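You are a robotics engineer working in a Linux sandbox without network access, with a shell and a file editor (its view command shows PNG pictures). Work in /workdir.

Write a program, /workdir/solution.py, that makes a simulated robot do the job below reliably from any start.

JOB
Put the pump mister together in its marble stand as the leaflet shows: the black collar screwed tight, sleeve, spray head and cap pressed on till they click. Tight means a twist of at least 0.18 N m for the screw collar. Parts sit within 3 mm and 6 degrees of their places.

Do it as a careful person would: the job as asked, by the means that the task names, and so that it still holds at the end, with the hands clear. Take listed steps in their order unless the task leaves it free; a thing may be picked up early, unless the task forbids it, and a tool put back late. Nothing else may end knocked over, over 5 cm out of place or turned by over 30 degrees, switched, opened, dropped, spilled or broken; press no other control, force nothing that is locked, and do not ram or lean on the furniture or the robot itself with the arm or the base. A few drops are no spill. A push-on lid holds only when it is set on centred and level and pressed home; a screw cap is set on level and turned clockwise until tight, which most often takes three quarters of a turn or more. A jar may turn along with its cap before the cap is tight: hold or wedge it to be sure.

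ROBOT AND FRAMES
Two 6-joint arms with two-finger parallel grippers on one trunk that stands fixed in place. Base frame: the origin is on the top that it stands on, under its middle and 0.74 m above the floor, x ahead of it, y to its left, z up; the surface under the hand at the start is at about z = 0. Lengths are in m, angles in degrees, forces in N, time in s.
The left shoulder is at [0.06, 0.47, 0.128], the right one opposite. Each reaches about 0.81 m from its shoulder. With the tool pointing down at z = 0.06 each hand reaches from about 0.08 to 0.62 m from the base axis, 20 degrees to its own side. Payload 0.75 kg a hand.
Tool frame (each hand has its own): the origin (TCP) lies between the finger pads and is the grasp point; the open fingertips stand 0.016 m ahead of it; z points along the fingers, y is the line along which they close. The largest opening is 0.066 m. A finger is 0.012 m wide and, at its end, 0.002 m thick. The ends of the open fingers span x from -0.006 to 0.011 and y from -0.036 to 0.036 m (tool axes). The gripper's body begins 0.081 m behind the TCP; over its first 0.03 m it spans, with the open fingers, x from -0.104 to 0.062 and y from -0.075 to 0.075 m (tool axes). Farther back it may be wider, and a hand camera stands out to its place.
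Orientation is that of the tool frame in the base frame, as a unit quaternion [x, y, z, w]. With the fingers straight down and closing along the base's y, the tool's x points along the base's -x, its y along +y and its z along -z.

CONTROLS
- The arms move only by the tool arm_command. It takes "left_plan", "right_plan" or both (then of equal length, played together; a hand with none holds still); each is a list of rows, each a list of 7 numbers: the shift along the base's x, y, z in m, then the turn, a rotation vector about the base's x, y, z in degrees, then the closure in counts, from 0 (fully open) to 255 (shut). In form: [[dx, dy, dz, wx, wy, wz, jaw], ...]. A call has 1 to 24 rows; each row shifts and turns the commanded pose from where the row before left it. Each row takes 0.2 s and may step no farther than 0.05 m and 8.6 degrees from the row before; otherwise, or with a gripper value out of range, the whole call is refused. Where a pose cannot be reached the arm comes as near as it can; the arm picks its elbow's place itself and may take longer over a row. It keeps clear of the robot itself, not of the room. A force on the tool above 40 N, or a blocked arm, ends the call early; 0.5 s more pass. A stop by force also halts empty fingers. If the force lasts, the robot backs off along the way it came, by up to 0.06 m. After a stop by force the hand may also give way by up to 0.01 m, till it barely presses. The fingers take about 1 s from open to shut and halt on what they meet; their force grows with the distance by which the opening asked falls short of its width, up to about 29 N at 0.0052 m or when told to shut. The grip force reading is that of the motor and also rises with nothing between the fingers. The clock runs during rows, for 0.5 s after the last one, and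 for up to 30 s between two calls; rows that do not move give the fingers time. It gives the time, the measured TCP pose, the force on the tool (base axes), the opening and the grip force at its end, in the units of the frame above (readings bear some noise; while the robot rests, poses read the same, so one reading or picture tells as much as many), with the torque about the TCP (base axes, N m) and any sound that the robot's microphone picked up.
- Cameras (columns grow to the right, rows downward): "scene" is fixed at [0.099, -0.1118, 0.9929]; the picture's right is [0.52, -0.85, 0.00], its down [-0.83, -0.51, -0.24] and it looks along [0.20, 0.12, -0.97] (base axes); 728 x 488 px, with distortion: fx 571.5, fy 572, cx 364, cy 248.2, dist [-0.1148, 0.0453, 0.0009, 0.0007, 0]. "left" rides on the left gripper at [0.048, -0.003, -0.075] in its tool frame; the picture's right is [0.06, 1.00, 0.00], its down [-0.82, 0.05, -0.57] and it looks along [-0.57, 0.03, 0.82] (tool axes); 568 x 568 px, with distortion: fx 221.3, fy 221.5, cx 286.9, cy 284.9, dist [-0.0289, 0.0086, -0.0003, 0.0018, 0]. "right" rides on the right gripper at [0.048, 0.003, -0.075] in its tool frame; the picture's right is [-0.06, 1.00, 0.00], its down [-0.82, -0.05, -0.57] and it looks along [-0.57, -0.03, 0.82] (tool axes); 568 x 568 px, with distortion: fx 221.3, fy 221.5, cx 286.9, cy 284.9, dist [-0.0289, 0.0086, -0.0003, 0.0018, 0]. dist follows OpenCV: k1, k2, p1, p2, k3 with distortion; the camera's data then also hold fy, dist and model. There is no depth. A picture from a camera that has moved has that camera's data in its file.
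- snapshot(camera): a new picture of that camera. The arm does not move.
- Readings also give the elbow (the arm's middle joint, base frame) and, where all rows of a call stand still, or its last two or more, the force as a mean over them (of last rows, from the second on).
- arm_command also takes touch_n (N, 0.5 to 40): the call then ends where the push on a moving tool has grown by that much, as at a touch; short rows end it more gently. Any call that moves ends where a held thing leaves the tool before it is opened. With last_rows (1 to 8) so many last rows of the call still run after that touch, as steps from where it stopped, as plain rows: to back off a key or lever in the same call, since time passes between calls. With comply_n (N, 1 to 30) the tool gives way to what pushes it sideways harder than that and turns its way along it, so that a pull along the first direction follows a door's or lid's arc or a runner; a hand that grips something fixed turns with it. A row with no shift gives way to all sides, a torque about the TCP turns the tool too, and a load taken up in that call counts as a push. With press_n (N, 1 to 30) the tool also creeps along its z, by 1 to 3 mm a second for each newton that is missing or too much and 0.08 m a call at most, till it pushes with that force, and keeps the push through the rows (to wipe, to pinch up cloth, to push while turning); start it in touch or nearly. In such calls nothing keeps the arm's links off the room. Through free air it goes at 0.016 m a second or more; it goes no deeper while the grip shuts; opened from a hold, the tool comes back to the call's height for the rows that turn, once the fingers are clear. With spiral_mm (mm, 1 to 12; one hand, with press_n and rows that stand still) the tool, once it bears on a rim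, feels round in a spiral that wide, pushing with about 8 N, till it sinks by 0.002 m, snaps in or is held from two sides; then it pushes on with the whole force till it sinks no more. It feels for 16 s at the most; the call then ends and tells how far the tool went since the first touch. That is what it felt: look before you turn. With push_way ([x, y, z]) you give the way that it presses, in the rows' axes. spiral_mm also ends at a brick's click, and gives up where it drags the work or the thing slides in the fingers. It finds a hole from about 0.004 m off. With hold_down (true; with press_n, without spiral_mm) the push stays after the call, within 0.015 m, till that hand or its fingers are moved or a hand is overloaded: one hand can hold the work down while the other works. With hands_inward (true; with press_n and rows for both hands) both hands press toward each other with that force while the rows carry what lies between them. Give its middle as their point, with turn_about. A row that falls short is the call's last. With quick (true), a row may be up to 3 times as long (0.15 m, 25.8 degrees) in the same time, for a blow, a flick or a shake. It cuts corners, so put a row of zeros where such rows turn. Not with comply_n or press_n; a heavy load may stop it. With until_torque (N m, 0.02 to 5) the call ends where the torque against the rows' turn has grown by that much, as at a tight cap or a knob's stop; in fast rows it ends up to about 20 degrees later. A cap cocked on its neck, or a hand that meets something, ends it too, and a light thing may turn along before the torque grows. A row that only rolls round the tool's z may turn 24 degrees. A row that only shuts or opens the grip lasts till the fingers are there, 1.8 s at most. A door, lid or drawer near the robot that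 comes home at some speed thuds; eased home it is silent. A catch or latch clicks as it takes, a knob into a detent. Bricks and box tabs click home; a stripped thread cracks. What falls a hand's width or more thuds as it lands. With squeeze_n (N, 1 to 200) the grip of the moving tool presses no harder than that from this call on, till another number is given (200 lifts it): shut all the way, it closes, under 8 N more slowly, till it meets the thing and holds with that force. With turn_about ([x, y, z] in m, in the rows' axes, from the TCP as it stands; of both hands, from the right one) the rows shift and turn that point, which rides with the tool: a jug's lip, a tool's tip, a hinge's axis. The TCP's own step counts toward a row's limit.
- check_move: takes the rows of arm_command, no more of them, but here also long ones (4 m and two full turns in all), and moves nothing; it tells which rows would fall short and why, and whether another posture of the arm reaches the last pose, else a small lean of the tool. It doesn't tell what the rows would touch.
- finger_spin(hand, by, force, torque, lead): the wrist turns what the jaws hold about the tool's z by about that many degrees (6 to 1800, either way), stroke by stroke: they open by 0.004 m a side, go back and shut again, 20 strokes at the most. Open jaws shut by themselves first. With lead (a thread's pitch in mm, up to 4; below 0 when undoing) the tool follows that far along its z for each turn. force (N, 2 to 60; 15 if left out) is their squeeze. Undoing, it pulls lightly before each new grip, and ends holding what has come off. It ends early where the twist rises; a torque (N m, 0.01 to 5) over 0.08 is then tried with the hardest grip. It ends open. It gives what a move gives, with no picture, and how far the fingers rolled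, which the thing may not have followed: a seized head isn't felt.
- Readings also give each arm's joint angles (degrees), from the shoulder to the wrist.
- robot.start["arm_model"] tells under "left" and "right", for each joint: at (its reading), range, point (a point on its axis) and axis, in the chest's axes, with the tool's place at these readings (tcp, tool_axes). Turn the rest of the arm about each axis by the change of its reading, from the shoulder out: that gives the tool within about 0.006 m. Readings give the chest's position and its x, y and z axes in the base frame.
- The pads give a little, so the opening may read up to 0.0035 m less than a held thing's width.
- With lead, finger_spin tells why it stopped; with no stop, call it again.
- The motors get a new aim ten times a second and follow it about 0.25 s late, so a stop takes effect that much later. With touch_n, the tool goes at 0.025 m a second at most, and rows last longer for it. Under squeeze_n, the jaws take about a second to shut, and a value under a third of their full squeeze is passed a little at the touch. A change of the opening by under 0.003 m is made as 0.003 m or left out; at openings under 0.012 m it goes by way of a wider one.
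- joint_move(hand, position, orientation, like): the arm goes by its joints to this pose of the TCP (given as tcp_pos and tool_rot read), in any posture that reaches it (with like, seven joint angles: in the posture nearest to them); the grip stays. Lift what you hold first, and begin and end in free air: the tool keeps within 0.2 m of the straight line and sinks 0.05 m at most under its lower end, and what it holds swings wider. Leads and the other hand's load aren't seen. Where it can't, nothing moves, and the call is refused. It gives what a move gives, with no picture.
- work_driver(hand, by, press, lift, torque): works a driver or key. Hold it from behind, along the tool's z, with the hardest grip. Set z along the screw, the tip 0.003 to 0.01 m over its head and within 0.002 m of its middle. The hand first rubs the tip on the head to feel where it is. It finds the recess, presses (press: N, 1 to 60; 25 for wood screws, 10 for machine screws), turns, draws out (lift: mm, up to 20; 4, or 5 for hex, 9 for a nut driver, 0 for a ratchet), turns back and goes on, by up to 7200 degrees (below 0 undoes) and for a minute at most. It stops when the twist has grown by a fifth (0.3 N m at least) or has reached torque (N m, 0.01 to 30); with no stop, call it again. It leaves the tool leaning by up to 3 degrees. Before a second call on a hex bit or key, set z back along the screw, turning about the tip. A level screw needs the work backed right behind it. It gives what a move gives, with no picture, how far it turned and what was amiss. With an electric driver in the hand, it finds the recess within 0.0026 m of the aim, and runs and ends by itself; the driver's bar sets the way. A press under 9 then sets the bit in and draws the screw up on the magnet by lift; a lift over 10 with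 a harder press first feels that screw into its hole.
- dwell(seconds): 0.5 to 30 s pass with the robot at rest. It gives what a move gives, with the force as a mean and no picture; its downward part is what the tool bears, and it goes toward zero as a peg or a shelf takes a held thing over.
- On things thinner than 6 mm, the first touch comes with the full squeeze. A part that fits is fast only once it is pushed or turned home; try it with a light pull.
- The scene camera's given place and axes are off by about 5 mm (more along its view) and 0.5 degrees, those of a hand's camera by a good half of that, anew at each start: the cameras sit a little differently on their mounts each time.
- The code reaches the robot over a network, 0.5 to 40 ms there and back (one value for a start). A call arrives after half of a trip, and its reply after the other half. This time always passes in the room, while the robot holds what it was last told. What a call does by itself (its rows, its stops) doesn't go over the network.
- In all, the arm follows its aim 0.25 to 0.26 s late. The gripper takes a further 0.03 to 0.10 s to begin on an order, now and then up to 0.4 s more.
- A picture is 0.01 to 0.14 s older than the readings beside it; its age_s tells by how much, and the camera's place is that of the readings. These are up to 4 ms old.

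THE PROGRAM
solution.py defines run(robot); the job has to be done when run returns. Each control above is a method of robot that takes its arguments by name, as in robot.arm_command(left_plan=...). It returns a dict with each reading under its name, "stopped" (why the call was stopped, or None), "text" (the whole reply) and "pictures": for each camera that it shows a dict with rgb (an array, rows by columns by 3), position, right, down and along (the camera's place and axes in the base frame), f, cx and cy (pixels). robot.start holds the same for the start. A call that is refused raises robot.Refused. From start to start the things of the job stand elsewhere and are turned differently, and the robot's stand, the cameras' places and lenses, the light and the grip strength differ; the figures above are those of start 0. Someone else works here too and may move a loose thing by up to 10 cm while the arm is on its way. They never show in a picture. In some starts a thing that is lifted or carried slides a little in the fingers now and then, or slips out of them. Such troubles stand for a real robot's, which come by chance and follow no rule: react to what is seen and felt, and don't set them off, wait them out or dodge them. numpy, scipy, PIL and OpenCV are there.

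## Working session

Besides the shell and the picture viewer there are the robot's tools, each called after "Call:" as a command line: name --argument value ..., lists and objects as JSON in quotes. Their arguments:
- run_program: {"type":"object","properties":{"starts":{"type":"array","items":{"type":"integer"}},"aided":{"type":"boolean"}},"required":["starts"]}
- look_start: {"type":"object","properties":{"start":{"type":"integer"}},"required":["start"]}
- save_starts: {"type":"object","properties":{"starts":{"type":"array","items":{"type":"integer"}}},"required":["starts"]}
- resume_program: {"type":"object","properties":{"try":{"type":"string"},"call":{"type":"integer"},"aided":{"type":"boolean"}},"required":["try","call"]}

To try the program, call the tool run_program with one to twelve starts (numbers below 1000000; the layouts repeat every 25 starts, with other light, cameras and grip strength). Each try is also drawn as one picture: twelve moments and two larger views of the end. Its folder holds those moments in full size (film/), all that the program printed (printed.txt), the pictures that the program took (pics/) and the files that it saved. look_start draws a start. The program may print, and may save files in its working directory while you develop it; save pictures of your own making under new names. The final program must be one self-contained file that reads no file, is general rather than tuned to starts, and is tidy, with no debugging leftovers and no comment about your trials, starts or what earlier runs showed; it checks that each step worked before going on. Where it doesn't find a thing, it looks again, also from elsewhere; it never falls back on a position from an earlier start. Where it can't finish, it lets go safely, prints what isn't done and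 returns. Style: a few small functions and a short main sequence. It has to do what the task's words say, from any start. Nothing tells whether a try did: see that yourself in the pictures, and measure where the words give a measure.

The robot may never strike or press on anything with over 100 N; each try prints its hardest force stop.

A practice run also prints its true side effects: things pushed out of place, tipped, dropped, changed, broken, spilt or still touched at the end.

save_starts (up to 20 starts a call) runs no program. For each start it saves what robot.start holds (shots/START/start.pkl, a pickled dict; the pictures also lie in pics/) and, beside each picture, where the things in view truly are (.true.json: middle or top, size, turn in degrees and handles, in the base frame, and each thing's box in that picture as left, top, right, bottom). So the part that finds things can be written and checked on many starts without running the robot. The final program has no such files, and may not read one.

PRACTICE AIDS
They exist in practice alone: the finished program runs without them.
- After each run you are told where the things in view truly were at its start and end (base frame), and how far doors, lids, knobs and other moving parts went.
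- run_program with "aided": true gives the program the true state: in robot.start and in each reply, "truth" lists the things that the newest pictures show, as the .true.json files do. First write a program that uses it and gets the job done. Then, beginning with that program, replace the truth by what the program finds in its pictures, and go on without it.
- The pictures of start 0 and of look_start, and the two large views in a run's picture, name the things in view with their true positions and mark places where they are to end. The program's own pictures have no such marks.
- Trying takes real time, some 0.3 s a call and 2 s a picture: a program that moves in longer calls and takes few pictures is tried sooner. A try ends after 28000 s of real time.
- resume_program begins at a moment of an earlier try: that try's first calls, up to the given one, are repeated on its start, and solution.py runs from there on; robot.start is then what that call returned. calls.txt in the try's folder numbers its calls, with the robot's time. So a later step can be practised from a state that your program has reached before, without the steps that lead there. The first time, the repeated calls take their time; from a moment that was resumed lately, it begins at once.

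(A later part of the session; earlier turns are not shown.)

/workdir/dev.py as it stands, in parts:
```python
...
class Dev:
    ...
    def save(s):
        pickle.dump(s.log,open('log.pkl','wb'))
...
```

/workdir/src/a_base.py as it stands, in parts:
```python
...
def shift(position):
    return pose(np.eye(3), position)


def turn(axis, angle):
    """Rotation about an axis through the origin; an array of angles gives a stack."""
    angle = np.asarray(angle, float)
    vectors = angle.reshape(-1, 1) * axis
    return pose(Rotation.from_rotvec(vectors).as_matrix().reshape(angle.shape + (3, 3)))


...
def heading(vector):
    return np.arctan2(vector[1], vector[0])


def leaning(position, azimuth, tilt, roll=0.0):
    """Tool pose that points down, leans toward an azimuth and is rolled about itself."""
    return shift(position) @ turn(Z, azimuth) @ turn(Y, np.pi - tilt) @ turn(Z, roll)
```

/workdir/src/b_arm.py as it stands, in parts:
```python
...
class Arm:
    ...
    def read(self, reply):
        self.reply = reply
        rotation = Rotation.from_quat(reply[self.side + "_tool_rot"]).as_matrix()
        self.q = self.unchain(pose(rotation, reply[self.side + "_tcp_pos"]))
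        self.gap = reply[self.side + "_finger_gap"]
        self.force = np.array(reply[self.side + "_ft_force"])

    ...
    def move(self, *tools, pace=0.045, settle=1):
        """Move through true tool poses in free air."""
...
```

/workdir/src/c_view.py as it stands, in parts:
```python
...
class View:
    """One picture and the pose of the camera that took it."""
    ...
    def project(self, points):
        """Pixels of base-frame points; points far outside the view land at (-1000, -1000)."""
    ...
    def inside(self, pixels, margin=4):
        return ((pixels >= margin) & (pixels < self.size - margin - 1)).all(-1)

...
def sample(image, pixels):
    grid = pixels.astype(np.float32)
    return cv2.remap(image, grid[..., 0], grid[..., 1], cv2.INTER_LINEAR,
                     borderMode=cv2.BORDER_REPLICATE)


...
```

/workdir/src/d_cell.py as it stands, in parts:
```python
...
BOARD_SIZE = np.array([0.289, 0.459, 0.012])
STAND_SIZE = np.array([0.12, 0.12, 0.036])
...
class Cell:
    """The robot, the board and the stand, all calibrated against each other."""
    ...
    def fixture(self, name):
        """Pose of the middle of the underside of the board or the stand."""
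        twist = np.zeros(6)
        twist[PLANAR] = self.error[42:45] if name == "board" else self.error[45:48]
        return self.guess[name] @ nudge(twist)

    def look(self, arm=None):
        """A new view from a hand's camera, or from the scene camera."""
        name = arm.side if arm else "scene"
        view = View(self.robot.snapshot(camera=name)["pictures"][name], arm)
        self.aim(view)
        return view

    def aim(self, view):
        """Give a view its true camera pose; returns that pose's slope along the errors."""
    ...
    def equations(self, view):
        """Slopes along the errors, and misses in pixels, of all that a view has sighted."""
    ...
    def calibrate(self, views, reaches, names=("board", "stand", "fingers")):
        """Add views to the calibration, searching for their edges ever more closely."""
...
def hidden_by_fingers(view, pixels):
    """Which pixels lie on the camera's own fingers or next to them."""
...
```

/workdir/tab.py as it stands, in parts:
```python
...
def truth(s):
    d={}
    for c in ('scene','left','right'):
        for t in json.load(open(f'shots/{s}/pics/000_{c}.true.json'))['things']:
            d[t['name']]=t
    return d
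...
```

```bash
cd /workdir; cat src/c_view.py src/d_cell.py; cat dev.py solution.py vis.py tab.py mont.py
```

```text
# ---------------------------------------------------------------- pictures

def camera_pose(picture):
    axes = np.c_[picture["right"], picture["down"], picture["along"]]
    return pose(Rotation.from_matrix(axes).as_matrix(), picture["position"])


class View:
    """One picture and the pose of the camera that took it."""

    def __init__(self, picture, arm=None):
        self.arm, self.given = arm, camera_pose(picture)
        self.focal = np.array([picture["f"], picture.get("fy", picture["f"])])
        self.centre = np.array([picture["cx"], picture["cy"]])
        self.lens = np.array(picture.get("dist", np.zeros(5)), float)
        self.rgb = cv2.GaussianBlur(picture["rgb"].astype(np.float32), (0, 0), 0.7)
        self.light = self.rgb.mean(2)
        self.warmth = (self.rgb[..., 0] - self.rgb[..., 2]) / (self.light + 25)
        self.size = np.array(self.light.shape[::-1])
        self.sightings = []
        self.place(self.given)
        if arm:
            self.q, self.gap = arm.unchain(self.given @ inv(arm.mount)), arm.gap

    def place(self, camera):
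        self.camera, self.eye = camera, camera[:3, 3]

    def project(self, points):
        """Pixels of base-frame points; points far outside the view land at (-1000, -1000)."""
        local = (points - self.eye) @ self.camera[:3, :3]
        ahead = local[..., 2] > 0.35 * norm(local, axis=-1)
        x, y = np.moveaxis(local[..., :2] / np.where(ahead, local[..., 2], 1)[..., None], -1, 0)
        k1, k2, p1, p2, k3 = self.lens
        r2 = x * x + y * y
        radial = 1 + r2 * (k1 + r2 * (k2 + r2 * k3))
        flat = np.stack([x * radial + 2 * p1 * x * y + p2 * (r2 + 2 * x * x),
                         y * radial + 2 * p2 * x * y + p1 * (r2 + 2 * y * y)], -1)
        return np.where(ahead[..., None], flat * self.focal + self.centre, -1000.0)

    def inside(self, pixels, margin=4):
        return ((pixels >= margin) & (pixels < self.size - margin - 1)).all(-1)

    def across(self, points, outward, along):
        """Pixels of edge points, and unit steps across the edge toward its outer side."""
        pixels = self.project(points)
        tangent = unit(self.project(points + 1e-5 * along) - pixels)
        normal = np.c_[tangent[:, 1], -tangent[:, 0]]
        side = ((self.project(points + 1e-5 * outward) - pixels) * normal).sum(1)
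        return pixels, normal * np.where(side < 0, -1, 1)[:, None]

    def leverage(self, points, normals):
        """How far edge points move across their edge for a twist about the base origin."""
        pixels = self.project(points)
        slope = np.stack([((self.project(points + 1e-5 * axis) - pixels) * normals).sum(1)
                          for axis in (X, Y, Z)], 1) / 1e-5
        return np.c_[slope, np.cross(points, slope)]


def sample(image, pixels):
    grid = pixels.astype(np.float32)
    return cv2.remap(image, grid[..., 0], grid[..., 1], cv2.INTER_LINEAR,
                     borderMode=cv2.BORDER_REPLICATE)


def slopes_across(image, pixels, normals, reach):
    """Offsets along each normal and the image's slope at each of them."""
    offsets = np.arange(-reach - 3, reach + 3.01, 0.5)
    line = pixels[:, None] + normals[:, None] * offsets[:, None]
    aside = normals[:, None, ::-1] * (1.0, -1.0)
    profile = sum(sample(image, line + k * aside) for k in (-1, 0, 1)) / 3
    return offsets[5:-5], 2 * gaussian_filter1d(profile, 1.6, axis=1, order=1)[:, 5:-5]


def peaks(offsets, strength):
    """Place and height of each row's highest peak; near ones are preferred."""
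    middle = strength[:, 1:-1]
    crest = (middle >= strength[:, :-2]) & (middle >= strength[:, 2:])
    favour = np.exp(-0.6 * (offsets[1:-1] / offsets[-1]) ** 2)
    rows, best = np.arange(len(strength)), np.argmax(middle * crest * favour, 1) + 1
    low, top, high = (strength[rows, best + k] for k in (-1, 0, 1))
    fine = np.clip(0.5 * (low - high) / np.minimum(low - 2 * top + high, -1e-9), -1, 1)
    return offsets[best] + 0.5 * fine, top * crest[rows, best - 1]


def robust_step(design, miss, prior, offset, reach, trust=1.0):
    """Least-squares step that ignores stray edges; returns it, its information and weights."""
    step = np.zeros(design.shape[1])
    for scale in np.geomspace(max(reach / 2, 0.6), max(reach / 12, 0.6), 8):
        weight = 1 / (1 + ((miss - design @ step) / scale) ** 2) ** 2
        weighted = design.T * weight * trust / (2 * scale) ** 2
        information = weighted @ design + prior
        step = np.linalg.solve(information, weighted @ miss - prior @ offset)
    return step, information, weight


# ---------------------------------------------------------------- the work cell

BOARD_SIZE = np.array([0.289, 0.459, 0.012])
STAND_SIZE = np.array([0.12, 0.12, 0.036])
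# Outline of a finger's tip in the tool frame, with y counted from the pad outward.
FINGERTIP = np.array([[15.2, 17.1, -18.5], [8.5, 0.2, 16.9],
                      [-1.6, 0.0, 16.3], [-21.3, 5.5, -36.9]]) * MM
ARM_DOUBT = np.r_[np.array([1.5, 1, 1, 4, 2, 4]) * DEG, [5 * MM] * 3, [0.6 * DEG] * 3,
                  [3 * MM] * 3, [0.3 * DEG] * 3]
SCENE_DOUBT = np.r_[[6 * MM] * 3, [0.6 * DEG] * 3]
PLACE_DOUBT = np.array([20 * MM, 20 * MM, 4 * DEG])
PLANAR = [0, 1, 5]


def rim_of_box(size, count, corner):
    """Points on the top edges of a box that stands on the origin, with outward normals."""
    outward = np.repeat([X, Y, -X, -Y], count, 0)
    along = np.cross(Z, outward)
    spread = np.tile(np.linspace(-1, 1, count), 4)[:, None]
    return outward * size / 2 + along * (size / 2 - corner) * spread + Z * size, outward, along


def finger_edges(gap):
    """Points on the outline of both fingertips, with outward normals and directions."""
    points, outward, along = [], [], []
    for side in (-1, 1):
        corners = (FINGERTIP + Y * gap / 2) * (1, side, 1)
        for k, share, out in ((0, np.linspace(0, 0.85, 10), X), (1, np.linspace(0.2, 0.8, 4), -side * Y),
                              (2, np.linspace(0.06, 1, 14), -side * Y)):
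            way = corners[k + 1] - corners[k]
            points += list(corners[k] + share[:, None] * way)
            outward += [out] * len(share)
            along += [unit(way)] * len(share)
    return np.array(points), np.array(outward), np.array(along)


class Cell:
    """The robot, the board and the stand, all calibrated against each other."""

    def __init__(self, robot):
        self.robot = robot
        self.arms = self.left, self.right = Arm(robot, "left"), Arm(robot, "right")
        self.error = np.zeros(48)           # both arms, scene camera, board, stand
        self.left.error, self.right.error = self.error[:18], self.error[18:36]
        self.doubt = np.r_[ARM_DOUBT, ARM_DOUBT, SCENE_DOUBT, PLACE_DOUBT, PLACE_DOUBT]
        self.guess = {}                     # first estimates of the board's and stand's poses
        self.references = []                # the views that the calibration rests on

    def other(self, arm):
        return self.right if arm is self.left else self.left

    def fixture(self, name):
        """Pose of the middle of the underside of the board or the stand."""
        twist = np.zeros(6)
        twist[PLANAR] = self.error[42:45] if name == "board" else self.error[45:48]
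        return self.guess[name] @ nudge(twist)

    def look(self, arm=None):
        """A new view from a hand's camera, or from the scene camera."""
        name = arm.side if arm else "scene"
        view = View(self.robot.snapshot(camera=name)["pictures"][name], arm)
        self.aim(view)
        return view

    def aim(self, view):
        """Give a view its true camera pose; returns that pose's slope along the errors."""
        slope, arm = np.zeros((6, 48)), view.arm
        if not arm:
            view.place(view.given @ nudge(self.error[36:42]))
            slope[:, 36:42] = adjoint(view.camera)
            return slope
        nominal, twists = arm.chain(view.q + arm.error[:6])
        view.tool = arm.base() @ nominal
        view.place(view.tool @ arm.mount @ nudge(arm.error[12:]))
        first = 0 if arm is self.left else 18
        slope[:, first:first + 18] = np.c_[twists, adjoint(shift(arm.shoulder)), adjoint(view.camera)]
        return slope

    def frame(self, name, view):
        return view.tool if name == "fingers" else self.fixture(name)

    def sight(self, view, name, reach):
        """Find the edges of the board, the stand or the fingers near where they should be."""
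        frame = self.frame(name, view)
        if name == "fingers":
            model, image, least = finger_edges(view.gap), view.light, 4
        elif name == "board":
            model, image, least = rim_of_box(BOARD_SIZE, 50, 15 * MM), view.warmth, 0.03
        else:
            model, image, least = rim_of_box(STAND_SIZE, 20, 12 * MM), view.light, 2.5
        points, outward, along = carry(frame, model[0]), *(m @ frame[:3, :3].T for m in model[1:])
        pixels, normals = view.across(points, outward, along)
        offset, strength = peaks(*slopes_across(image, pixels, normals, reach))
        found = pixels + normals * offset[:, None]
        good = view.inside(found) & (strength > least)
        if name != "fingers":
            good &= ~hidden_by_fingers(view, found)
        if name == "stand":
            good &= ((view.eye - points) * outward).sum(1) < -2 * MM
        view.sightings.append((name, model[0][good], found[good], normals[good]))

    def equations(self, view):
        """Slopes along the errors, and misses in pixels, of all that a view has sighted."""
        slope = self.aim(view)
        for name, local, found, normals in view.sightings:
            frame, motion = self.frame(name, view), -slope
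            if name == "fingers":
                motion[:, np.arange(48) % 18 < 12] = 0
            else:
                first = 42 if name == "board" else 45
                motion[:, first:first + 3] = adjoint(frame)[:, PLANAR]
            points = carry(frame, local)
            yield (view.leverage(points, normals) @ motion,
                   ((found - view.project(points)) * normals).sum(1))

    def calibrate(self, views, reaches, names=("board", "stand", "fingers")):
        """Add views to the calibration, searching for their edges ever more closely."""
        self.references += [view for view in views if view not in self.references]
        for reach in reaches:
            for view in views:
                self.aim(view)
                view.sightings = []
                for name in names:
                    if name != "fingers" or (view.arm and view.gap > MAX_GAP - MM):
                        self.sight(view, name, reach)
            design, miss = map(np.concatenate, zip(*(
                pair for view in self.references for pair in self.equations(view))))
            step, information, weight = robust_step(
                design, miss, np.diag(self.doubt ** -2), self.error, reach)
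            self.error += step
        for view in self.references:
            self.aim(view)
        return weight


def hidden_by_fingers(view, pixels):
    """Which pixels lie on the camera's own fingers or next to them."""
    if not view.arm:
        return np.zeros(pixels.shape[:-1], bool)
    mask = np.zeros(view.light.shape, np.uint8)
    for side in (-1, 1):
        corners = (np.r_[FINGERTIP, FINGER_ROOT] + Y * view.gap / 2) * (1, side, 1)
        hull = cv2.convexHull(view.project(carry(view.tool, corners)).round().astype(np.int32))
        cv2.fillConvexPoly(mask, hull, 1)
    spots = np.clip(pixels.round().astype(int), 0, view.size - 1)
    return cv2.dilate(mask, np.ones((5, 5)))[spots[..., 1], spots[..., 0]] > 0
import os, sys, time, pickle
import numpy as np
from scipy.spatial.transform import Rotation as Rot
DOWN = Rot.from_quat([0,1,0,0])
def rz(a): return Rot.from_euler('z',a,degrees=True)
def ry(a): return Rot.from_euler('y',a,degrees=True)
def rx(a): return Rot.from_euler('x',a,degrees=True)
class Dev:
    def __init__(s, robot):
        s.robot=robot; s.last=robot.start; s.log=[('start',{},robot.start)]
        s.jaw={'left':0,'right':0}
        s.cmd={h:s.pose(h) for h in ('left','right')}
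        s.truth={}
        s._t(robot.start)
    def _t(s,r):
        for t in r.get('truth') or []: s.truth[t['name']]=t
    def call(s,name,**kw):
        r=getattr(s.robot,name)(**kw)
        s.log.append((name,kw,r))
        if 'left_tcp_pos' in r: s.last=r
        s._t(r)
        return r
    def save(s):
        pickle.dump(s.log,open('log.pkl','wb'))
    def pose(s,h):
        return np.array(s.last[h+'_tcp_pos']), Rot.from_quat(s.last[h+'_tool_rot'])
    def rows(s,h,rows,**kw):
        r=s.call('arm_command',**{h+'_plan':[[float(x) for x in q] for q in rows]},**kw)
        p,R=s.cmd[h]
        for q in rows:
            p=p+np.array(q[:3]); R=Rot.from_rotvec(q[3:6],degrees=True)*R
        s.cmd[h]=(p,R); s.jaw[h]=rows[-1][6]
        return r
    def rep(s,h,tag=''):
        p1,R1=s.pose(h); p,R=s.cmd[h]; r=s.last
        print(len(s.log)-1,tag,h,'at',np.round(p1*1000,1),'err',np.round((p1-p)*1000,1),'deg',np.round((R1*R.inv()).as_rotvec(degrees=True),2),'t',r['clock'],'F',r[h+'_ft_force'],'T',r[h+'_ft_torque'],'gap',r[h+'_finger_gap'],r[h+'_finger_force'],r['stopped'],{k:v for k,v in r.items() if 'sound' in k})
    def go(s,h,p,R=None,jaw=None,step=0.03,hold=0,tag='go',**kw):
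        p0,R0=s.cmd[h]
        if R is None: R=R0
        if jaw is None: jaw=s.jaw[h]
        d=np.array(p)-p0; w=(R*R0.inv()).as_rotvec(degrees=True)
        n=int(max(1,np.ceil(np.linalg.norm(d)/step),np.ceil(np.linalg.norm(w)/7)))
        rows=[[*(d/n),*(w/n),jaw]]*n+[[0,0,0,0,0,0,jaw]]*hold
        while rows:
            r=s.rows(h,rows[:24],**kw); rows=rows[24:]
            if r['stopped']: break
        s.rep(h,tag)
        return r
    def snap(s,c):
        return s.call('snapshot',camera=c)
BASE={'left':np.array([0.06,0.47]),'right':np.array([0.06,-0.47])}
def aim(h,p,tilt=0,roll=0,az=None):
    """tool leaning outward by tilt, heading az (default: radial), rolled about own z"""
    if az is None:
        d=np.array(p[:2])-BASE[h]; az=np.degrees(np.arctan2(d[1],d[0]))
    return rz(az)*ry(-tilt)*DOWN*rz(roll)
import sys; sys.path.insert(0,'/workdir')
from dev import *
def run(robot):
    d=Dev(robot)
    rng=np.random.default_rng(1)
    park={'left':[0.2,0.33,0.25],'right':[0.2,-0.36,0.25]}
    for h,o in (('right','left'),('left','right')):
        d.go(o,park[o],DOWN)
        sg=1 if h=='left' else -1
        for i in range(22):
            p=np.array([rng.uniform(0.24,0.40),rng.uniform(-0.04,0.22)*sg+(-0.06 if h=='right' else 0),rng.uniform(0.16,0.22)])
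            r=np.linalg.norm(p[:2]-BASE[h])
            tilt=rng.uniform(0,35) if r>0.45 else rng.uniform(-10,25)
            if r>0.52: tilt=max(tilt,20)
            R=aim(h,p,tilt,rng.uniform(-50,50))*rx(rng.uniform(-12,12))
            d.go(h,p,R,jaw=[0,0,0,60,120,180,220,255][i%8] if i<16 else 0,hold=3)
            d.snap(h)
    d.snap('scene')
    d.save()
import numpy as np, cv2, pickle
from scipy.spatial.transform import Rotation as Rot
class Cam:
    def __init__(s,p):
        s.rgb=p['rgb']; s.f=np.array([p['f'],p.get('fy',p['f'])]); s.c=np.array([p['cx'],p['cy']]); s.k=np.array(p.get('dist',np.zeros(5)))
        M=np.c_[p['right'],p['down'],p['along']]
        s.R=Rot.from_matrix(M).as_matrix(); s.t=np.array(p['position'],float)
    def proj(s,P,R=None,t=None):
        R=s.R if R is None else R; t=s.t if t is None else t
        q=(np.asarray(P)-t)@R
        z=np.maximum(q[...,2],1e-4)
        x=q[...,0]/z; y=q[...,1]/z
        r2=np.minimum(x*x+y*y,4.0); k=s.k
        g=1+k[0]*r2+k[1]*r2*r2+k[4]*r2**3
        return np.stack([x*g+2*k[2]*x*y+k[3]*(r2+2*x*x), y*g+k[2]*(r2+2*y*y)+2*k[3]*x*y],-1)*s.f+s.c
    def ray(s,uv):
        K=np.array([[s.f[0],0,s.c[0]],[0,s.f[1],s.c[1]],[0,0,1]])
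        n=cv2.undistortPointsIter(np.asarray(uv,float).reshape(-1,1,2),K,s.k,None,None,(3,20,1e-8)).reshape(-1,2)
        d=np.c_[n,np.ones(len(n))]@s.R.T
        return d/np.linalg.norm(d,axis=1,keepdims=True)
    def onz(s,uv,z):
        d=s.ray(uv); return s.t+d*((z-s.t[2])/d[:,2])[:,None]
def rect(cx,cy,sx,sy,z,n=60):
    c=np.array([[-1,-1],[1,-1],[1,1],[-1,1],[-1,-1]])*[sx/2,sy/2]+[cx,cy]
    P=np.concatenate([np.linspace(c[i],c[i+1],n) for i in range(4)])
    return np.c_[P,np.full(len(P),z)]
def circ(cx,cy,r,z,n=48):
    a=np.linspace(0,2*np.pi,n); return np.c_[cx+r*np.cos(a),cy+r*np.sin(a),np.full(n,z)]
def pics(run):
    log=pickle.load(open(run+'/log.pkl','rb')); out=[]; last=None
    for i,(n,kw,r) in enumerate(log):
        if 'left_tcp_pos' in r: last=r
        for c,p in (r.get('pictures') or {}).items(): out.append((i,c,p,last))
    return out
def draw(im,cam,P,col=(255,0,0),sc=1):
    uv=cam.proj(P); z=((P-cam.t)@cam.R)[:,2]
    for (u,v),zz in zip(uv,z):
        if zz>0.01 and abs(u)<3000 and abs(v)<3000: cv2.circle(im,(int(round((u+.5)*sc-.5)),int(round((v+.5)*sc-.5))),1 if sc>1 else 0,col,-1)
def sheet(ims,out,cols=3):
    h=max(i.shape[0] for i in ims); w=max(i.shape[1] for i in ims)
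    W=np.zeros((h*((len(ims)+cols-1)//cols),w*min(cols,len(ims)),3),np.uint8)
    for k,i in enumerate(ims): W[(k//cols)*h:(k//cols)*h+i.shape[0],(k%cols)*w:(k%cols)*w+i.shape[1]]=i
    cv2.imwrite(out,W[...,::-1])
import json,glob,pickle,numpy as np
names=["square mister bottle","neck bush","spray pump","screw collar","gold sleeve","spray head","tall mister cap","marble mister stand","mister work board","mister leaflet"]
def truth(s):
    d={}
    for c in ('scene','left','right'):
        for t in json.load(open(f'shots/{s}/pics/000_{c}.true.json'))['things']:
            d[t['name']]=t
    return d
if __name__=='__main__':
    for n in names:
        print('==',n)
        for s in range(40):
            t=truth(s).get(n)
            if t is None: print(s,None); continue
            if s>=25 and n not in names[:1]: continue
            print(s,t['centre'],t['size'],t['yaw'],t['tilt'],t['foot_top_z'],{k:v for k,v in t.items() if k not in('name','centre','size','yaw','tilt','foot_top_z','box')})
    print(set(k for s in range(40) for k in truth(s)))
import sys,glob
from PIL import Image, ImageDraw
def mont(files,out,cols=3,size=None,crop=None):
    ims=[Image.open(f).convert('RGB') for f in files]
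    if crop: ims=[i.crop(crop) for i in ims]
    if size: ims=[i.resize((size,int(size*i.height/i.width)),Image.LANCZOS) for i in ims]
    w=max(i.width for i in ims); h=max(i.height for i in ims)
    W=Image.new('RGB',(w*min(cols,len(ims)),h*((len(ims)+cols-1)//cols)))
    for k,(i,f) in enumerate(zip(ims,files)):
        ImageDraw.Draw(i).text((4,4),f.split('/')[-1],fill=(255,255,0))
        W.paste(i,((k%cols)*w,(k//cols)*h))
    W.save(out)
if __name__=='__main__':
    mont(sys.argv[2:],'v/a.png',int(sys.argv[1]))
```

View /workdir/start0/pics/000_scene.png

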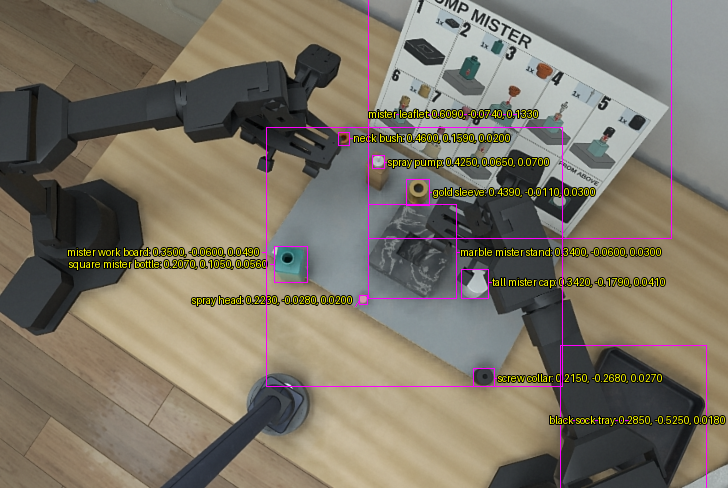

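```bash
cd /workdir; python3 mont.py 2 shots/0/pics/000_left.png shots/0/pics/000_right.png shots/3/pics/000_left.png shots/3/pics/000_right.png; python3 -c "
import json
print(json.dumps(json.load(open('shots/0/pics/000_scene.true.json')))[:3500])"; ls runs/006_start5
```

```text
{"time_s": 0.0, "things": [{"name": "square mister bottle", "centre": [0.207, 0.105, 0.056], "size": [0.044, 0.044, 0.087], "yaw": -157.0, "tilt": 0, "foot_top_z": [0.012, 0.099], "box": [274, 246, 307, 282]}, {"name": "neck bush", "centre": [0.46, 0.159, 0.02], "size": [0.023, 0.023, 0.016], "yaw": 52.0, "tilt": 0, "foot_top_z": [0.012, 0.028], "box": [338, 132, 349, 145]}, {"name": "spray pump", "centre": [0.425, 0.065, 0.07], "size": [0.02, 0.02, 0.104], "yaw": 90.0, "tilt": 0, "foot_top_z": [0.018, 0.122], "box": [372, 155, 384, 168]}, {"name": "screw collar", "centre": [0.215, -0.268, 0.027], "size": [0.029, 0.029, 0.03], "yaw": 134.0, "tilt": 0, "foot_top_z": [0.012, 0.042], "box": [473, 368, 494, 386]}, {"name": "gold sleeve", "centre": [0.439, -0.011, 0.03], "size": [0.04, 0.04, 0.036], "yaw": -76.0, "tilt": 0, "foot_top_z": [0.012, 0.048], "box": [406, 179, 429, 205]}, {"name": "spray head", "centre": [0.223, -0.028, 0.02], "size": [0.015, 0.015, 0.016], "yaw": 119.0, "tilt": 0, "foot_top_z": [0.012, 0.028], "box": [359, 295, 367, 304]}, {"name": "tall mister cap", "centre": [0.342, -0.179, 0.041], "size": [0.04, 0.04, 0.057], "yaw": 119.0, "tilt": 0, "foot_top_z": [0.012, 0.069], "box": [461, 269, 488, 298]}, {"name": "marble mister stand", "centre": [0.34, -0.06, 0.03], "size": [0.12, 0.12, 0.036], "yaw": -90.0, "tilt": 0, "foot_top_z": [0.012, 0.048], "box": [368, 204, 456, 298]}, {"name": "mister work board", "centre": [0.35, -0.06, 0.049], "size": [0.46, 0.29, 0.098], "yaw": -90.0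, "tilt": 0, "foot_top_z": [0.0, 0.098], "box": [266, 127, 562, 386]}, {"name": "mister leaflet", "centre": [0.609, -0.074, 0.133], "size": [0.42, 0.193, 0.265], "yaw": -90.0, "tilt": 0, "foot_top_z": [0.0, 0.265], "box": [368, -11, 671, 238]}, {"name": "black sock tray", "centre": [0.285, -0.525, 0.018], "size": [0.19, 0.18, 0.035], "yaw": -90.0, "tilt": 0, "foot_top_z": [0.0, 0.035], "box": [560, 345, 706, 491]}]}
calls.txt
film
film.png
log.pkl
pics
printed.txt
solution.py
```

View /workdir/v/a.png

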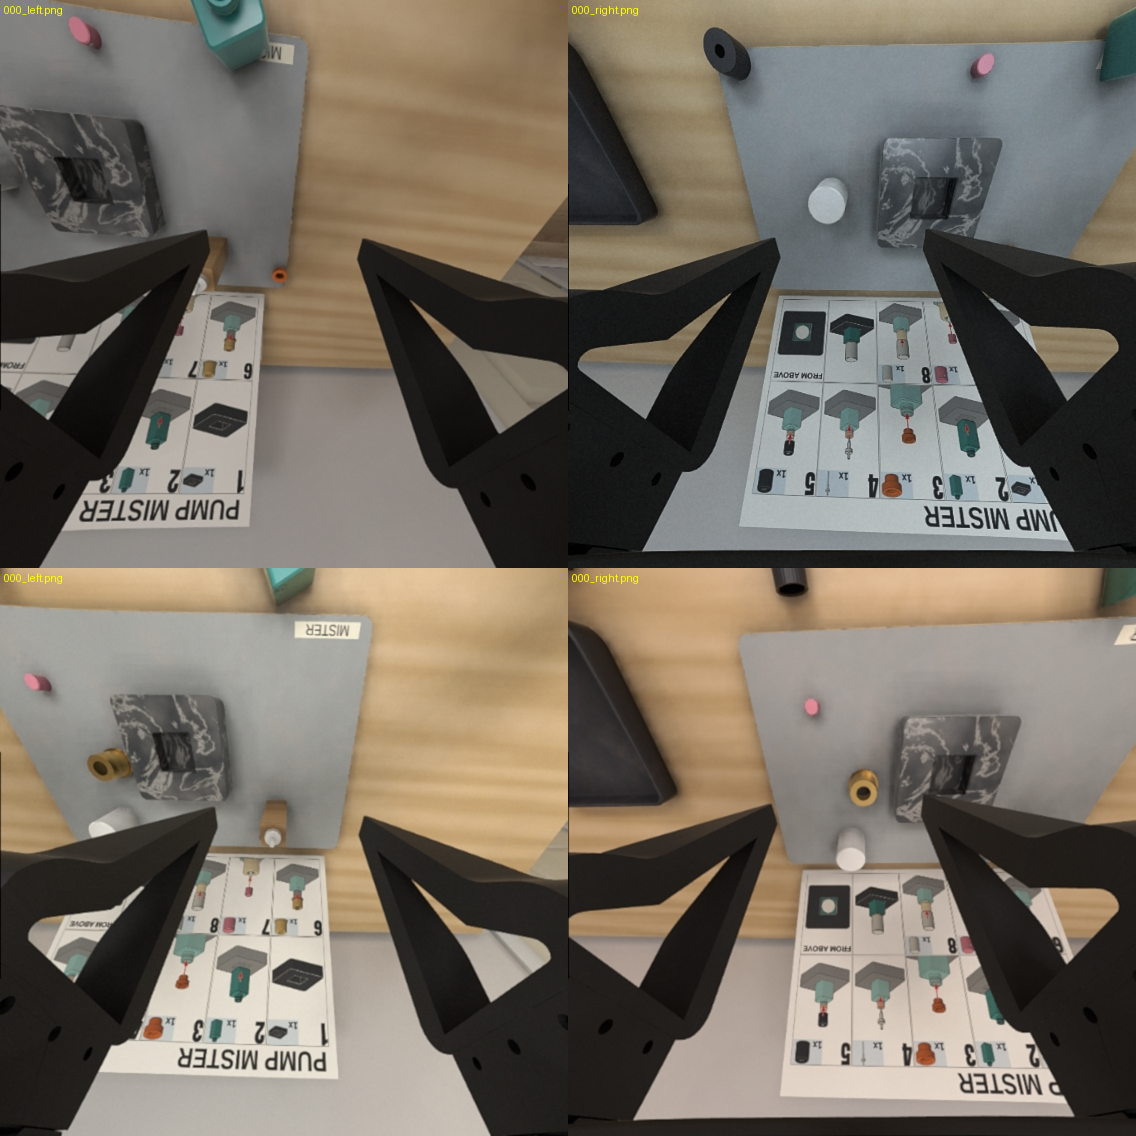

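```bash
cd /workdir; mkdir -p old; mv t?.py t??.py old/; python3 - <<'E'
import re
s=open('src/d_cell.py').read()
s=s.replace('''ARM_DOUBT =''','''FINGER_ROOT = np.array([[16.1, 35.9, -30.4], [25, 6.9, -45], [13.1, 30.9, -56.1],
                        [21.5, 6.3, -60.8], [-20, 8.2, -71], [-5, 36, -71]]) * MM
ARM_DOUBT =''')
s+='''

def from_above(views, grid, feature):
    """A picture feature averaged over the views at these points; zero where none sees them."""
    total, count = np.zeros((2,) + grid.shape[:-1])
    for view in views:
        pixels = view.project(grid)
        seen = view.inside(pixels) & ~hidden_by_fingers(view, pixels)
        values = sample(feature(view), pixels)
        low, high = np.percentile(values[seen], (15, 85)) if seen.any() else (0, 1)
        total += seen * (np.clip((values - low) / (high - low + 1e-6), 0, 1) - 0.5)
        count += seen
    return total / np.maximum(count, 1)


def search_rectangle(views, size, middle, span, yaws, feature):
    """Rough pose of a rectangle inside which a picture feature is lower than around it."""
    cell, band = 4 * MM, 30 * MM
    steps = np.arange(-span, span, cell)
    grid = middle + Z * size + steps[:, None, None] * X + steps[:, None] * Y
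    image, best = from_above(views, grid, feature), (-np.inf,)
    near = np.arange(-90, 91) * cell
    for yaw in yaws:
        local = (near[:, None, None] * X + near[:, None] * Y) @ turn(Z, yaw)[:3, :3]
        outside = (np.abs(local) - size / 2)[..., :2].max(-1)
        score = cv2.filter2D(image, -1, np.sign(outside) * (np.abs(outside) < band),
                             borderType=cv2.BORDER_CONSTANT)
        spot = np.unravel_index(score.argmax(), score.shape)
        if score[spot] > best[0]:
            best = score[spot], shift(grid[spot] - Z * size) @ turn(Z, yaw)
    return best[1]
'''
open('src/d_cell.py','w').write(s)
E
cat > build.py <<'E'
import glob
def source():
    return ''.join(open(f).read() for f in sorted(glob.glob('/workdir/src/*.py')))
def load(name='sol'):
    import types,sys
    open('/workdir/built.py','w').write(source())
    m=types.ModuleType(name); sys.modules[name]=m
    exec(compile(source(),'/workdir/built.py','exec'),m.__dict__)
    return m
E
cat > t1.py <<'E'
import build,pickle,numpy as np,time,cv2
S=build.load(); globals().update(S.__dict__)
class Fake:
    def __init__(s,start): s.start=start
for s in range(40):
    st=pickle.load(open(f'shots/{s}/start.pkl','rb'))
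    c=Cell(Fake(st)); t=time.time()
    views=[View(st['pictures'][a.side],a) for a in c.arms]+[View(st['pictures']['scene'])]
    for v in views: c.aim(v)
    b=search_rectangle(views,BOARD_SIZE,0.35*X,0.5,np.arange(-90,90,3)*DEG,lambda v:v.warmth)
    yaw=heading(b[:3,0])
    sd=search_rectangle(views,STAND_SIZE,b[:3,3]+Z*BOARD_SIZE,0.15,[yaw],lambda v:v.light)
    print(s,np.round(b[:3,3]*1000),round(yaw/DEG),np.round(sd[:3,3]*1000),round(time.time()-t,2))
E
python3 t1.py
```

```text
0 [346. -60.   0.] 0 [316. -54.  12.] 0.32
1 [350. -68.   0.] 0 [316. -78.  12.] 0.31
2 [350. -68.   0.] 0 [312. -62.  12.] 0.3
3 [354. -64.   0.] 0 [332. -66.  12.] 0.3
4 [350. -60.   0.] 0 [324. -98.  12.] 0.3
5 [350. -56.   0.] 0 [324. -82.  12.] 0.3
6 [346. -52.   0.] 0 [328. -58.  12.] 0.3
7 [354. -56.   0.] 0 [332. -62.  12.] 0.3
8 [342. -36.   0.] -3 [324. -30.  12.] 0.3
9 [346. -60.   0.] 0 [336. -58.  12.] 0.31
10 [350. -56.   0.] 0 [340. -94.  12.] 0.3
11 [354. -60.   0.] 0 [320. -54.  12.] 0.31
12 [350. -60.   0.] 3 [336. -42.  12.] 0.3
13 [350. -68.   0.] 0 [336. -70.  12.] 0.3
14 [350. -68.   0.] 0 [336. -98.  12.] 0.3
15 [346. -60.   0.] 0 [312. -62.  12.] 0.3
16 [354. -48.   0.] 0 [332. -70.  12.] 0.3
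17 [346. -52.   0.] 0 [340. -54.  12.] 0.3
18 [354. -52.   0.] 0 [356. -78.  12.] 0.31
19 [350. -60.   0.] 0 [340. -22.  12.] 0.3
20 [350. -52.   0.] 0 [332. -42.  12.] 0.3
21 [370. -56.   0.] 0 [352. -58.  12.] 0.29
22 [334. -52.   0.] -3 [276. -42.  12.] 0.29
23 [354. -56.   0.] 0 [324. -58.  12.] 0.3
24 [350. -48.   0.] 0 [324. -62.  12.] 0.29
25 [346. -64.   0.] 0 [324. -58.  12.] 0.29
26 [346. -64.   0.] 0 [320. -82.  12.] 0.29
27 [342. -64.   0.] 0 [304. -54.  12.] 0.29
28 [362. -48.   0.] 0 [352. -78.  12.] 0.29
29 [354. -64.   0.] 0 [320. -90.  12.] 0.29
30 [338. -56.   0.] 0 [324. -86.  12.] 0.29
31 [338. -60.   0.] 0 [320. -66.  12.] 0.29
32 [350. -60.   0.] 0 [312. -58.  12.] 0.29
33 [338. -40.   0.] -3 [300. -22.  12.] 0.29
34 [342. -64.   0.] 0 [324. -58.  12.] 0.29
35 [330. -56.   0.] 0 [320. -30.  12.] 0.29
36 [342. -64.   0.] 0 [320. -58.  12.] 0.29
37 [358. -68.   0.] 0 [324. -62.  12.] 0.29
38 [350. -72.   0.] 0 [340. -74.  12.] 0.29
39 [366. -56.   0.] 0 [388. -98.  12.] 0.29
```

```bash
cd /workdir; df -h . | tail -1; cat >> src/d_cell.py <<'E'


# Viewpoints of the right hand (x, y, z, lean and roll in degrees); the left's mirror them.
SURVEY = ((0.20, -0.30, 0.22, 0, 0), (0.36, -0.27, 0.20, 0, -50), (0.43, -0.14, 0.21, 12, -110),
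          (0.34, -0.10, 0.19, 0, -30), (0.32, -0.02, 0.19, 35, 0), (0.33, -0.08, 0.20, 0, 65),
          (0.22, -0.03, 0.21, 10, 110), (0.17, -0.13, 0.21, 0, 25))
PARKED = (0.17, -0.33, 0.23, 0, 0)


def viewpoint(arm, x, y, z, lean, roll):
    side = 1 if arm.side == "right" else -1
    position = np.array([x, y * side, z])
    return leaning(position, heading(position - arm.shoulder), lean * DEG, roll * side * DEG)


def park(arm):
    arm.move(viewpoint(arm, *PARKED), settle=0)


def survey(cell):
    """Look at the board from many sides and calibrate both arms; returns the views."""
    views = []
    park(cell.left)
    for arm in (cell.right, cell.left):
        for spot in SURVEY:
            arm.move(viewpoint(arm, *spot))
            views.append(cell.look(arm))
        park(arm)
    views.append(cell.look())
    board = search_rectangle(views, BOARD_SIZE, 0.35 * X, 0.5, np.arange(-90, 90, 3) * DEG,
                             lambda view: view.warmth)
    cell.guess["board"] = board
    cell.calibrate(views, (30, 30, 20, 12, 8, 4), ("board", "fingers"))
    board = cell.fixture("board")
    cell.guess["stand"] = search_rectangle(views, STAND_SIZE, board[:3, 3] + Z * BOARD_SIZE, 0.2,
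                                           [heading(board[:3, 0])], lambda view: view.light)
    cell.calibrate(views, (8, 4, 3, 3))
    return views
E
cat > harness.py <<'E'
import sys,pickle,time,traceback,io,contextlib
sys.path.insert(0,'/workdir')
import numpy as np
class Proxy:
    def __init__(s,robot):
        s._r=robot; s.start=robot.start; s.Refused=robot.Refused; s.log=[('start',{},robot.start)]; s.truth={}; s._t(robot.start)
    def _t(s,r):
        for t in r.get('truth') or []: s.truth[t['name']]=t
    def __getattr__(s,name):
        if name.startswith('__'): raise AttributeError(name)
        f=getattr(s._r,name)
        def call(**kw):
            try: r=f(**kw)
            except s.Refused as e:
                s.log.append((name,kw,{'refused':str(e)})); raise
            s.log.append((name,kw,r)); s._t(r)
            return r
        return call
    def __reduce__(s): return (type(None),())
class Done(BaseException): pass
class Replay:
    class Refused(Exception): pass
    def __init__(s,run,stop=None):
        s.all=pickle.load(open(run+'/log.pkl','rb')); s.start=s.all[0][2]; s.i=0; s.stop=stop; s.truth={}; s.log=s.all[:1]
    def __getattr__(s,name):
        if name.startswith('__'): raise AttributeError(name)
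        def call(**kw):
            s.i+=1
            if s.i>=len(s.all) or (s.stop and s.i>s.stop): raise Done('end of log')
            n,k,r=s.all[s.i]; s.log.append(s.all[s.i])
            if n!=name: raise Done(f'diverged at {s.i}: {n} vs {name}')
            if 'refused' in r: raise s.Refused(r['refused'])
            for t in r.get('truth') or []: s.truth[t['name']]=t
            return r
        return call
    def __reduce__(s): return (type(None),())
def wrap(robot,fn):
    p=Proxy(robot); out=open('dev.txt','w',buffering=1); t=time.time()
    try:
        with contextlib.redirect_stdout(out):
            try: fn(p)
            except Exception: traceback.print_exc(file=out)
            print('calls',len(p.log),'real',round(time.time()-t))
    finally:
        pickle.dump(p.log,open('log.pkl','wb'))
E
cat > solution.py <<'E'
import sys; sys.path.insert(0,'/workdir')
import harness, build, pickle
S=build.load(); globals().update({k:v for k,v in S.__dict__.items() if not k.startswith('__')})
def main(robot):
    cell=Cell(robot)
    views=survey(cell)
    np.set_printoptions(precision=2,suppress=True,linewidth=160)
    for a in cell.arms: print(a.side,a.error[:6]/DEG,a.error[6:9]/MM,a.error[9:12]/DEG,a.error[12:15]/MM,a.error[15:]/DEG,'bias',a.bias/DEG)
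    for n in('board','stand'): print(n,cell.fixture(n)[:3,3]/MM,heading(cell.fixture(n)[:3,0])/DEG)
    for v in views:
        print(v.arm and v.arm.side,[(len(m),round(float(np.median(np.abs(m))),2) if len(m) else 0) for d,m in cell.equations(v)])
def run(robot): harness.wrap(robot,main)
E
python3 -c "import solution"
```

```text
/dev/vda        252G  1.8G   80G   3% /
```

Call:
run_program --starts '[0,3,11]' --aided true

```text
start 0: the program ran to its end; ended at 49 s after 36 calls; force stops 0; side effects: none; picture: runs/007_start0/film.png
truly, at the start (base frame, m): square mister bottle middle [0.207, 0.105, 0.056], turned -157.0 degrees; neck bush middle [0.46, 0.159, 0.02], turned 52.0 degrees; spray pump middle [0.425, 0.065, 0.07], turned 90.0 degrees; screw collar middle [0.215, -0.268, 0.027], turned 134.0 degrees; gold sleeve middle [0.439, -0.011, 0.03], turned -76.0 degrees; spray head middle [0.223, -0.028, 0.02], turned 119.0 degrees; tall mister cap middle [0.342, -0.179, 0.041], turned 119.0 degrees; marble mister stand middle [0.34, -0.06, 0.03], turned -90.0 degrees; mister work board middle [0.35, -0.06, 0.049], turned -90.0 degrees; mister leaflet middle [0.609, -0.074, 0.133], turned -90.0 degrees; black sock tray middle [0.285, -0.525, 0.018], turned -90.0 degrees
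truly, at the end (base frame, m): square mister bottle middle [0.207, 0.105, 0.056], turned -157.0 degrees; neck bush middle [0.46, 0.159, 0.02], turned 52.0 degrees; spray pump middle [0.425, 0.065, 0.07], turned 90.0 degrees; screw collar middle [0.215, -0.268, 0.027], turned 134.0 degrees; gold sleeve middle [0.439, -0.011, 0.03], turned -76.0 degrees; spray head middle [0.223, -0.028, 0.02], turned 119.0 degrees; tall mister cap middle [0.342, -0.179, 0.041], turned 119.0 degrees; black sock tray middle [0.285, -0.525, 0.018], turned -90.0 degrees; marble mister stand middle [0.34, -0.06, 0.03], turned -90.0 degrees; mister work board middle [0.35, -0.06, 0.049], turned -90.0 degrees

start 3: the program ran to its end; ended at 49 s after 36 calls; force stops 0; side effects: none; picture: runs/007_start3/film.png
truly, at the start (base frame, m): square mister bottle middle [0.15, 0.066, 0.022], turned 24.0 degrees; neck bush middle [0.466, 0.049, 0.02], turned -65.0 degrees; spray pump middle [0.425, 0.065, 0.07], turned 90.0 degrees; screw collar middle [0.165, -0.227, 0.015], turned -85.0 degrees; gold sleeve middle [0.359, -0.162, 0.03], turned -6.0 degrees; spray head middle [0.269, -0.218, 0.02], turned -54.0 degrees; tall mister cap middle [0.445, -0.18, 0.041], turned -155.0 degrees; marble mister stand middle [0.34, -0.06, 0.03], turned -90.0 degrees; mister work board middle [0.35, -0.06, 0.049], turned -90.0 degrees; mister leaflet middle [0.61, -0.06, 0.133], turned -90.0 degrees; black sock tray middle [0.285, -0.525, 0.018], turned -90.0 degrees
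truly, at the end (base frame, m): square mister bottle middle [0.15, 0.066, 0.022], turned 24.0 degrees; neck bush middle [0.466, 0.049, 0.02], turned -65.0 degrees; spray pump middle [0.425, 0.065, 0.07], turned 90.0 degrees; screw collar middle [0.165, -0.227, 0.015], turned -85.0 degrees; gold sleeve middle [0.359, -0.162, 0.03], turned -6.0 degrees; spray head middle [0.269, -0.218, 0.02], turned -54.0 degrees; tall mister cap middle [0.445, -0.18, 0.041], turned -155.0 degrees; black sock tray middle [0.285, -0.525, 0.018], turned -90.0 degrees; marble mister stand middle [0.34, -0.06, 0.03], turned -90.0 degrees; mister work board middle [0.35, -0.06, 0.049], turned -90.0 degrees

start 11: the program ran to its end; ended at 50 s after 36 calls; force stops 0; side effects: none; picture: runs/007_start11/film.png
truly, at the start (base frame, m): square mister bottle middle [0.234, 0.156, 0.056], turned 123.0 degrees; neck bush middle [0.479, -0.155, 0.02], turned -178.0 degrees; spray pump middle [0.425, 0.065, 0.07], turned 90.0 degrees; screw collar middle [0.329, -0.334, 0.014], turned 178.0 degrees; gold sleeve middle [0.455, -0.08, 0.03], turned 34.0 degrees; spray head middle [0.164, -0.057, 0.008], turned 155.0 degrees; tall mister cap middle [0.39, -0.202, 0.041], turned -11.0 degrees; marble mister stand middle [0.34, -0.06, 0.03], turned -90.0 degrees; mister work board middle [0.35, -0.06, 0.049], turned -90.0 degrees; mister leaflet middle [0.608, -0.069, 0.133], turned -90.0 degrees
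truly, at the end (base frame, m): square mister bottle middle [0.234, 0.156, 0.056], turned 123.0 degrees; neck bush middle [0.479, -0.155, 0.02], turned -178.0 degrees; spray pump middle [0.425, 0.065, 0.07], turned 90.0 degrees; screw collar middle [0.329, -0.334, 0.014], turned 178.0 degrees; gold sleeve middle [0.455, -0.08, 0.03], turned 34.0 degrees; spray head middle [0.164, -0.057, 0.008], turned 155.0 degrees; tall mister cap middle [0.39, -0.202, 0.041], turned -11.0 degrees; black sock tray middle [0.285, -0.525, 0.018], turned -90.0 degrees; marble mister stand middle [0.34, -0.06, 0.03], turned -90.0 degrees; mister work board middle [0.35, -0.06, 0.049], turned -90.0 degrees
```

```bash
cd /workdir; cat runs/007*/dev.txt; ls runs/007_start3/pics; python3 mont.py 4 $(ls runs/007_start3/pics/*.png | tail -17 | head -16); python3 -c "
from PIL import Image
i=Image.open('v/a.png'); i.resize((1600,1600),Image.LANCZOS).save('v/a.png')"
```

```text
left [-0.3   0.71 -0.33  1.09 -0.01 -2.34] [-0.29 -0.4   1.96] [-0.21 -0.34 -0.05] [0.38 1.01 4.94] [-0.17  0.07  0.16] bias [ 0.09  0.21 -0.09  0.01  0.14  0.36]
right [ 0.08 -0.16 -0.46 -0.23  1.09 -2.83] [1.43 0.58 0.14] [-0.12  0.3   0.01] [3.19 1.47 1.13] [-0.27 -0.03 -0.22] bias [-0.3  -0.18 -0.16  0.12  0.38 -0.32]
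board [350.39 -60.07   0.  ] 0.01984417763291167
stand [340.4  -97.38  12.  ] -0.04360102797340429
right [(115, 0.11), (30, 0.36), (56, 0.06)]
right [(146, 0.09), (47, 0.67), (55, 0.07)]
right [(131, 0.11), (28, 0.23), (55, 0.07)]
right [(96, 0.16), (25, 0.63), (56, 0.07)]
right [(80, 0.13), (21, 0.27), (56, 0.08)]
right [(119, 0.14), (34, 0.69), (54, 0.06)]
right [(131, 0.21), (25, 0.42), (55, 0.07)]
right [(140, 0.22), (21, 0.31), (56, 0.08)]
left [(109, 0.13), (24, 0.41), (56, 0.06)]
left [(150, 0.17), (38, 0.16), (55, 0.05)]
left [(101, 0.16), (18, 0.3), (56, 0.07)]
left [(145, 0.2), (37, 0.69), (56, 0.07)]
left [(66, 0.38), (20, 0.27), (56, 0.07)]
left [(62, 0.12), (13, 0.13), (56, 0.08)]
left [(77, 0.08), (1, 0.26), (55, 0.08)]
left [(111, 0.23), (24, 0.35), (56, 0.07)]
None [(190, 0.06), (30, 0.55)]
calls 37 real 40
left [-0.33  0.37  0.65  0.99 -0.7  -1.89] [-0.1   1.81  5.2 ] [ 0.1  -0.37 -0.05] [-0.18 -0.66  1.73] [-0.08 -0.09  0.16] bias [ 0.7   0.57 -0.43 -0.21 -0.15  0.55]
right [-0.4  -0.08  0.02  1.07  0.77 -0.31] [-1.06  1.82  0.46] [-0.12 -0.12 -0.06] [-2.54 -1.07 -7.07] [-0.13 -0.28  0.04] bias [-0.44  0.29 -0.47  0.09  0.29 -0.42]
board [348.51 -58.64   0.  ] -0.13427003677190588
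stand [318.79 -58.41  12.  ] -0.24593188943153516
right [(109, 0.19), (30, 0.29), (56, 0.07)]
right [(149, 0.1), (31, 0.31), (54, 0.09)]
right [(138, 0.17), (11, 0.19), (56, 0.08)]
right [(85, 0.12), (34, 0.3), (56, 0.1)]
right [(79, 0.19), (26, 0.2), (56, 0.09)]
right [(125, 0.09), (45, 0.47), (56, 0.09)]
right [(131, 0.12), (44, 0.51), (55, 0.11)]
right [(151, 0.1), (24, 0.2), (56, 0.1)]
left [(97, 0.28), (24, 0.27), (56, 0.08)]
left [(138, 0.22), (25, 0.36), (56, 0.07)]
left [(114, 0.17), (17, 0.18), (56, 0.1)]
left [(136, 0.26), (29, 0.27), (56, 0.12)]
left [(90, 0.16), (29, 0.79), (54, 0.08)]
left [(74, 0.22), (29, 0.24), (56, 0.08)]
left [(131, 0.09), (23, 0.25), (55, 0.1)]
left [(90, 0.36), (27, 0.24), (56, 0.07)]
None [(154, 0.09), (27, 0.44)]
calls 37 real 39
left [ 0.7   0.89 -0.06 -2.53 -0.08  1.92] [-0.24  2.05  4.78] [-0.31 -0.36  0.11] [ 0.2  -1.87  0.95] [ 0.17 -0.2  -0.17] bias [ 1.   -0.13  0.41 -0.37 -0.04  0.98]
right [ 0.09  0.35  0.09 -0.43 -0.26 -1.81] [-2.62 -1.71  2.57] [-0.15 -0.33  0.01] [1.61 2.74 1.74] [-0.06  0.31  0.27] bias [-1.32  0.21 -0.41  0.05  0.45 -1.69]
board [349.65 -61.81   0.  ] -0.009435391056869124
stand [339.87 -61.88  12.  ] 0.08940734025577309
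right [(107, 0.21), (36, 0.17), (56, 0.14)]
right [(157, 0.1), (58, 0.19), (52, 0.16)]
right [(142, 0.09), (34, 0.56), (55, 0.13)]
right [(92, 0.13), (46, 0.37), (56, 0.13)]
right [(86, 0.12), (36, 0.18), (56, 0.17)]
right [(113, 0.12), (52, 0.51), (55, 0.12)]
right [(139, 0.26), (54, 0.26), (56, 0.15)]
right [(155, 0.09), (37, 0.26), (56, 0.15)]
left [(129, 0.29), (38, 0.34), (56, 0.12)]
left [(152, 0.16), (52, 0.17), (56, 0.12)]
left [(125, 0.23), (30, 0.14), (54, 0.14)]
left [(166, 0.23), (49, 0.25), (54, 0.14)]
left [(102, 0.21), (33, 0.61), (52, 0.16)]
left [(89, 0.19), (52, 0.41), (56, 0.11)]
left [(133, 0.08), (21, 0.15), (54, 0.13)]
left [(118, 0.12), (35, 0.27), (56, 0.12)]
None [(184, 0.08), (37, 0.25)]
calls 37 real 41
000_left.json
000_left.png
000_right.json
000_right.png
000_scene.json
000_scene.png
004_right.json
004_right.png
006_right.json
006_right.png
009_right.json
009_right.png
011_right.json
011_right.png
014_right.json
014_right.png
016_right.json
016_right.png
019_right.json
019_right.png
021_right.json
021_right.png
025_left.json
025_left.png
027_left.json
027_left.png
030_left.json
030_left.png
032_left.json
032_left.png
035_left.json
035_left.png
037_left.json
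037_left.png
040_left.json
040_left.png
042_left.json
042_left.png
045_scene.json
045_scene.png
```

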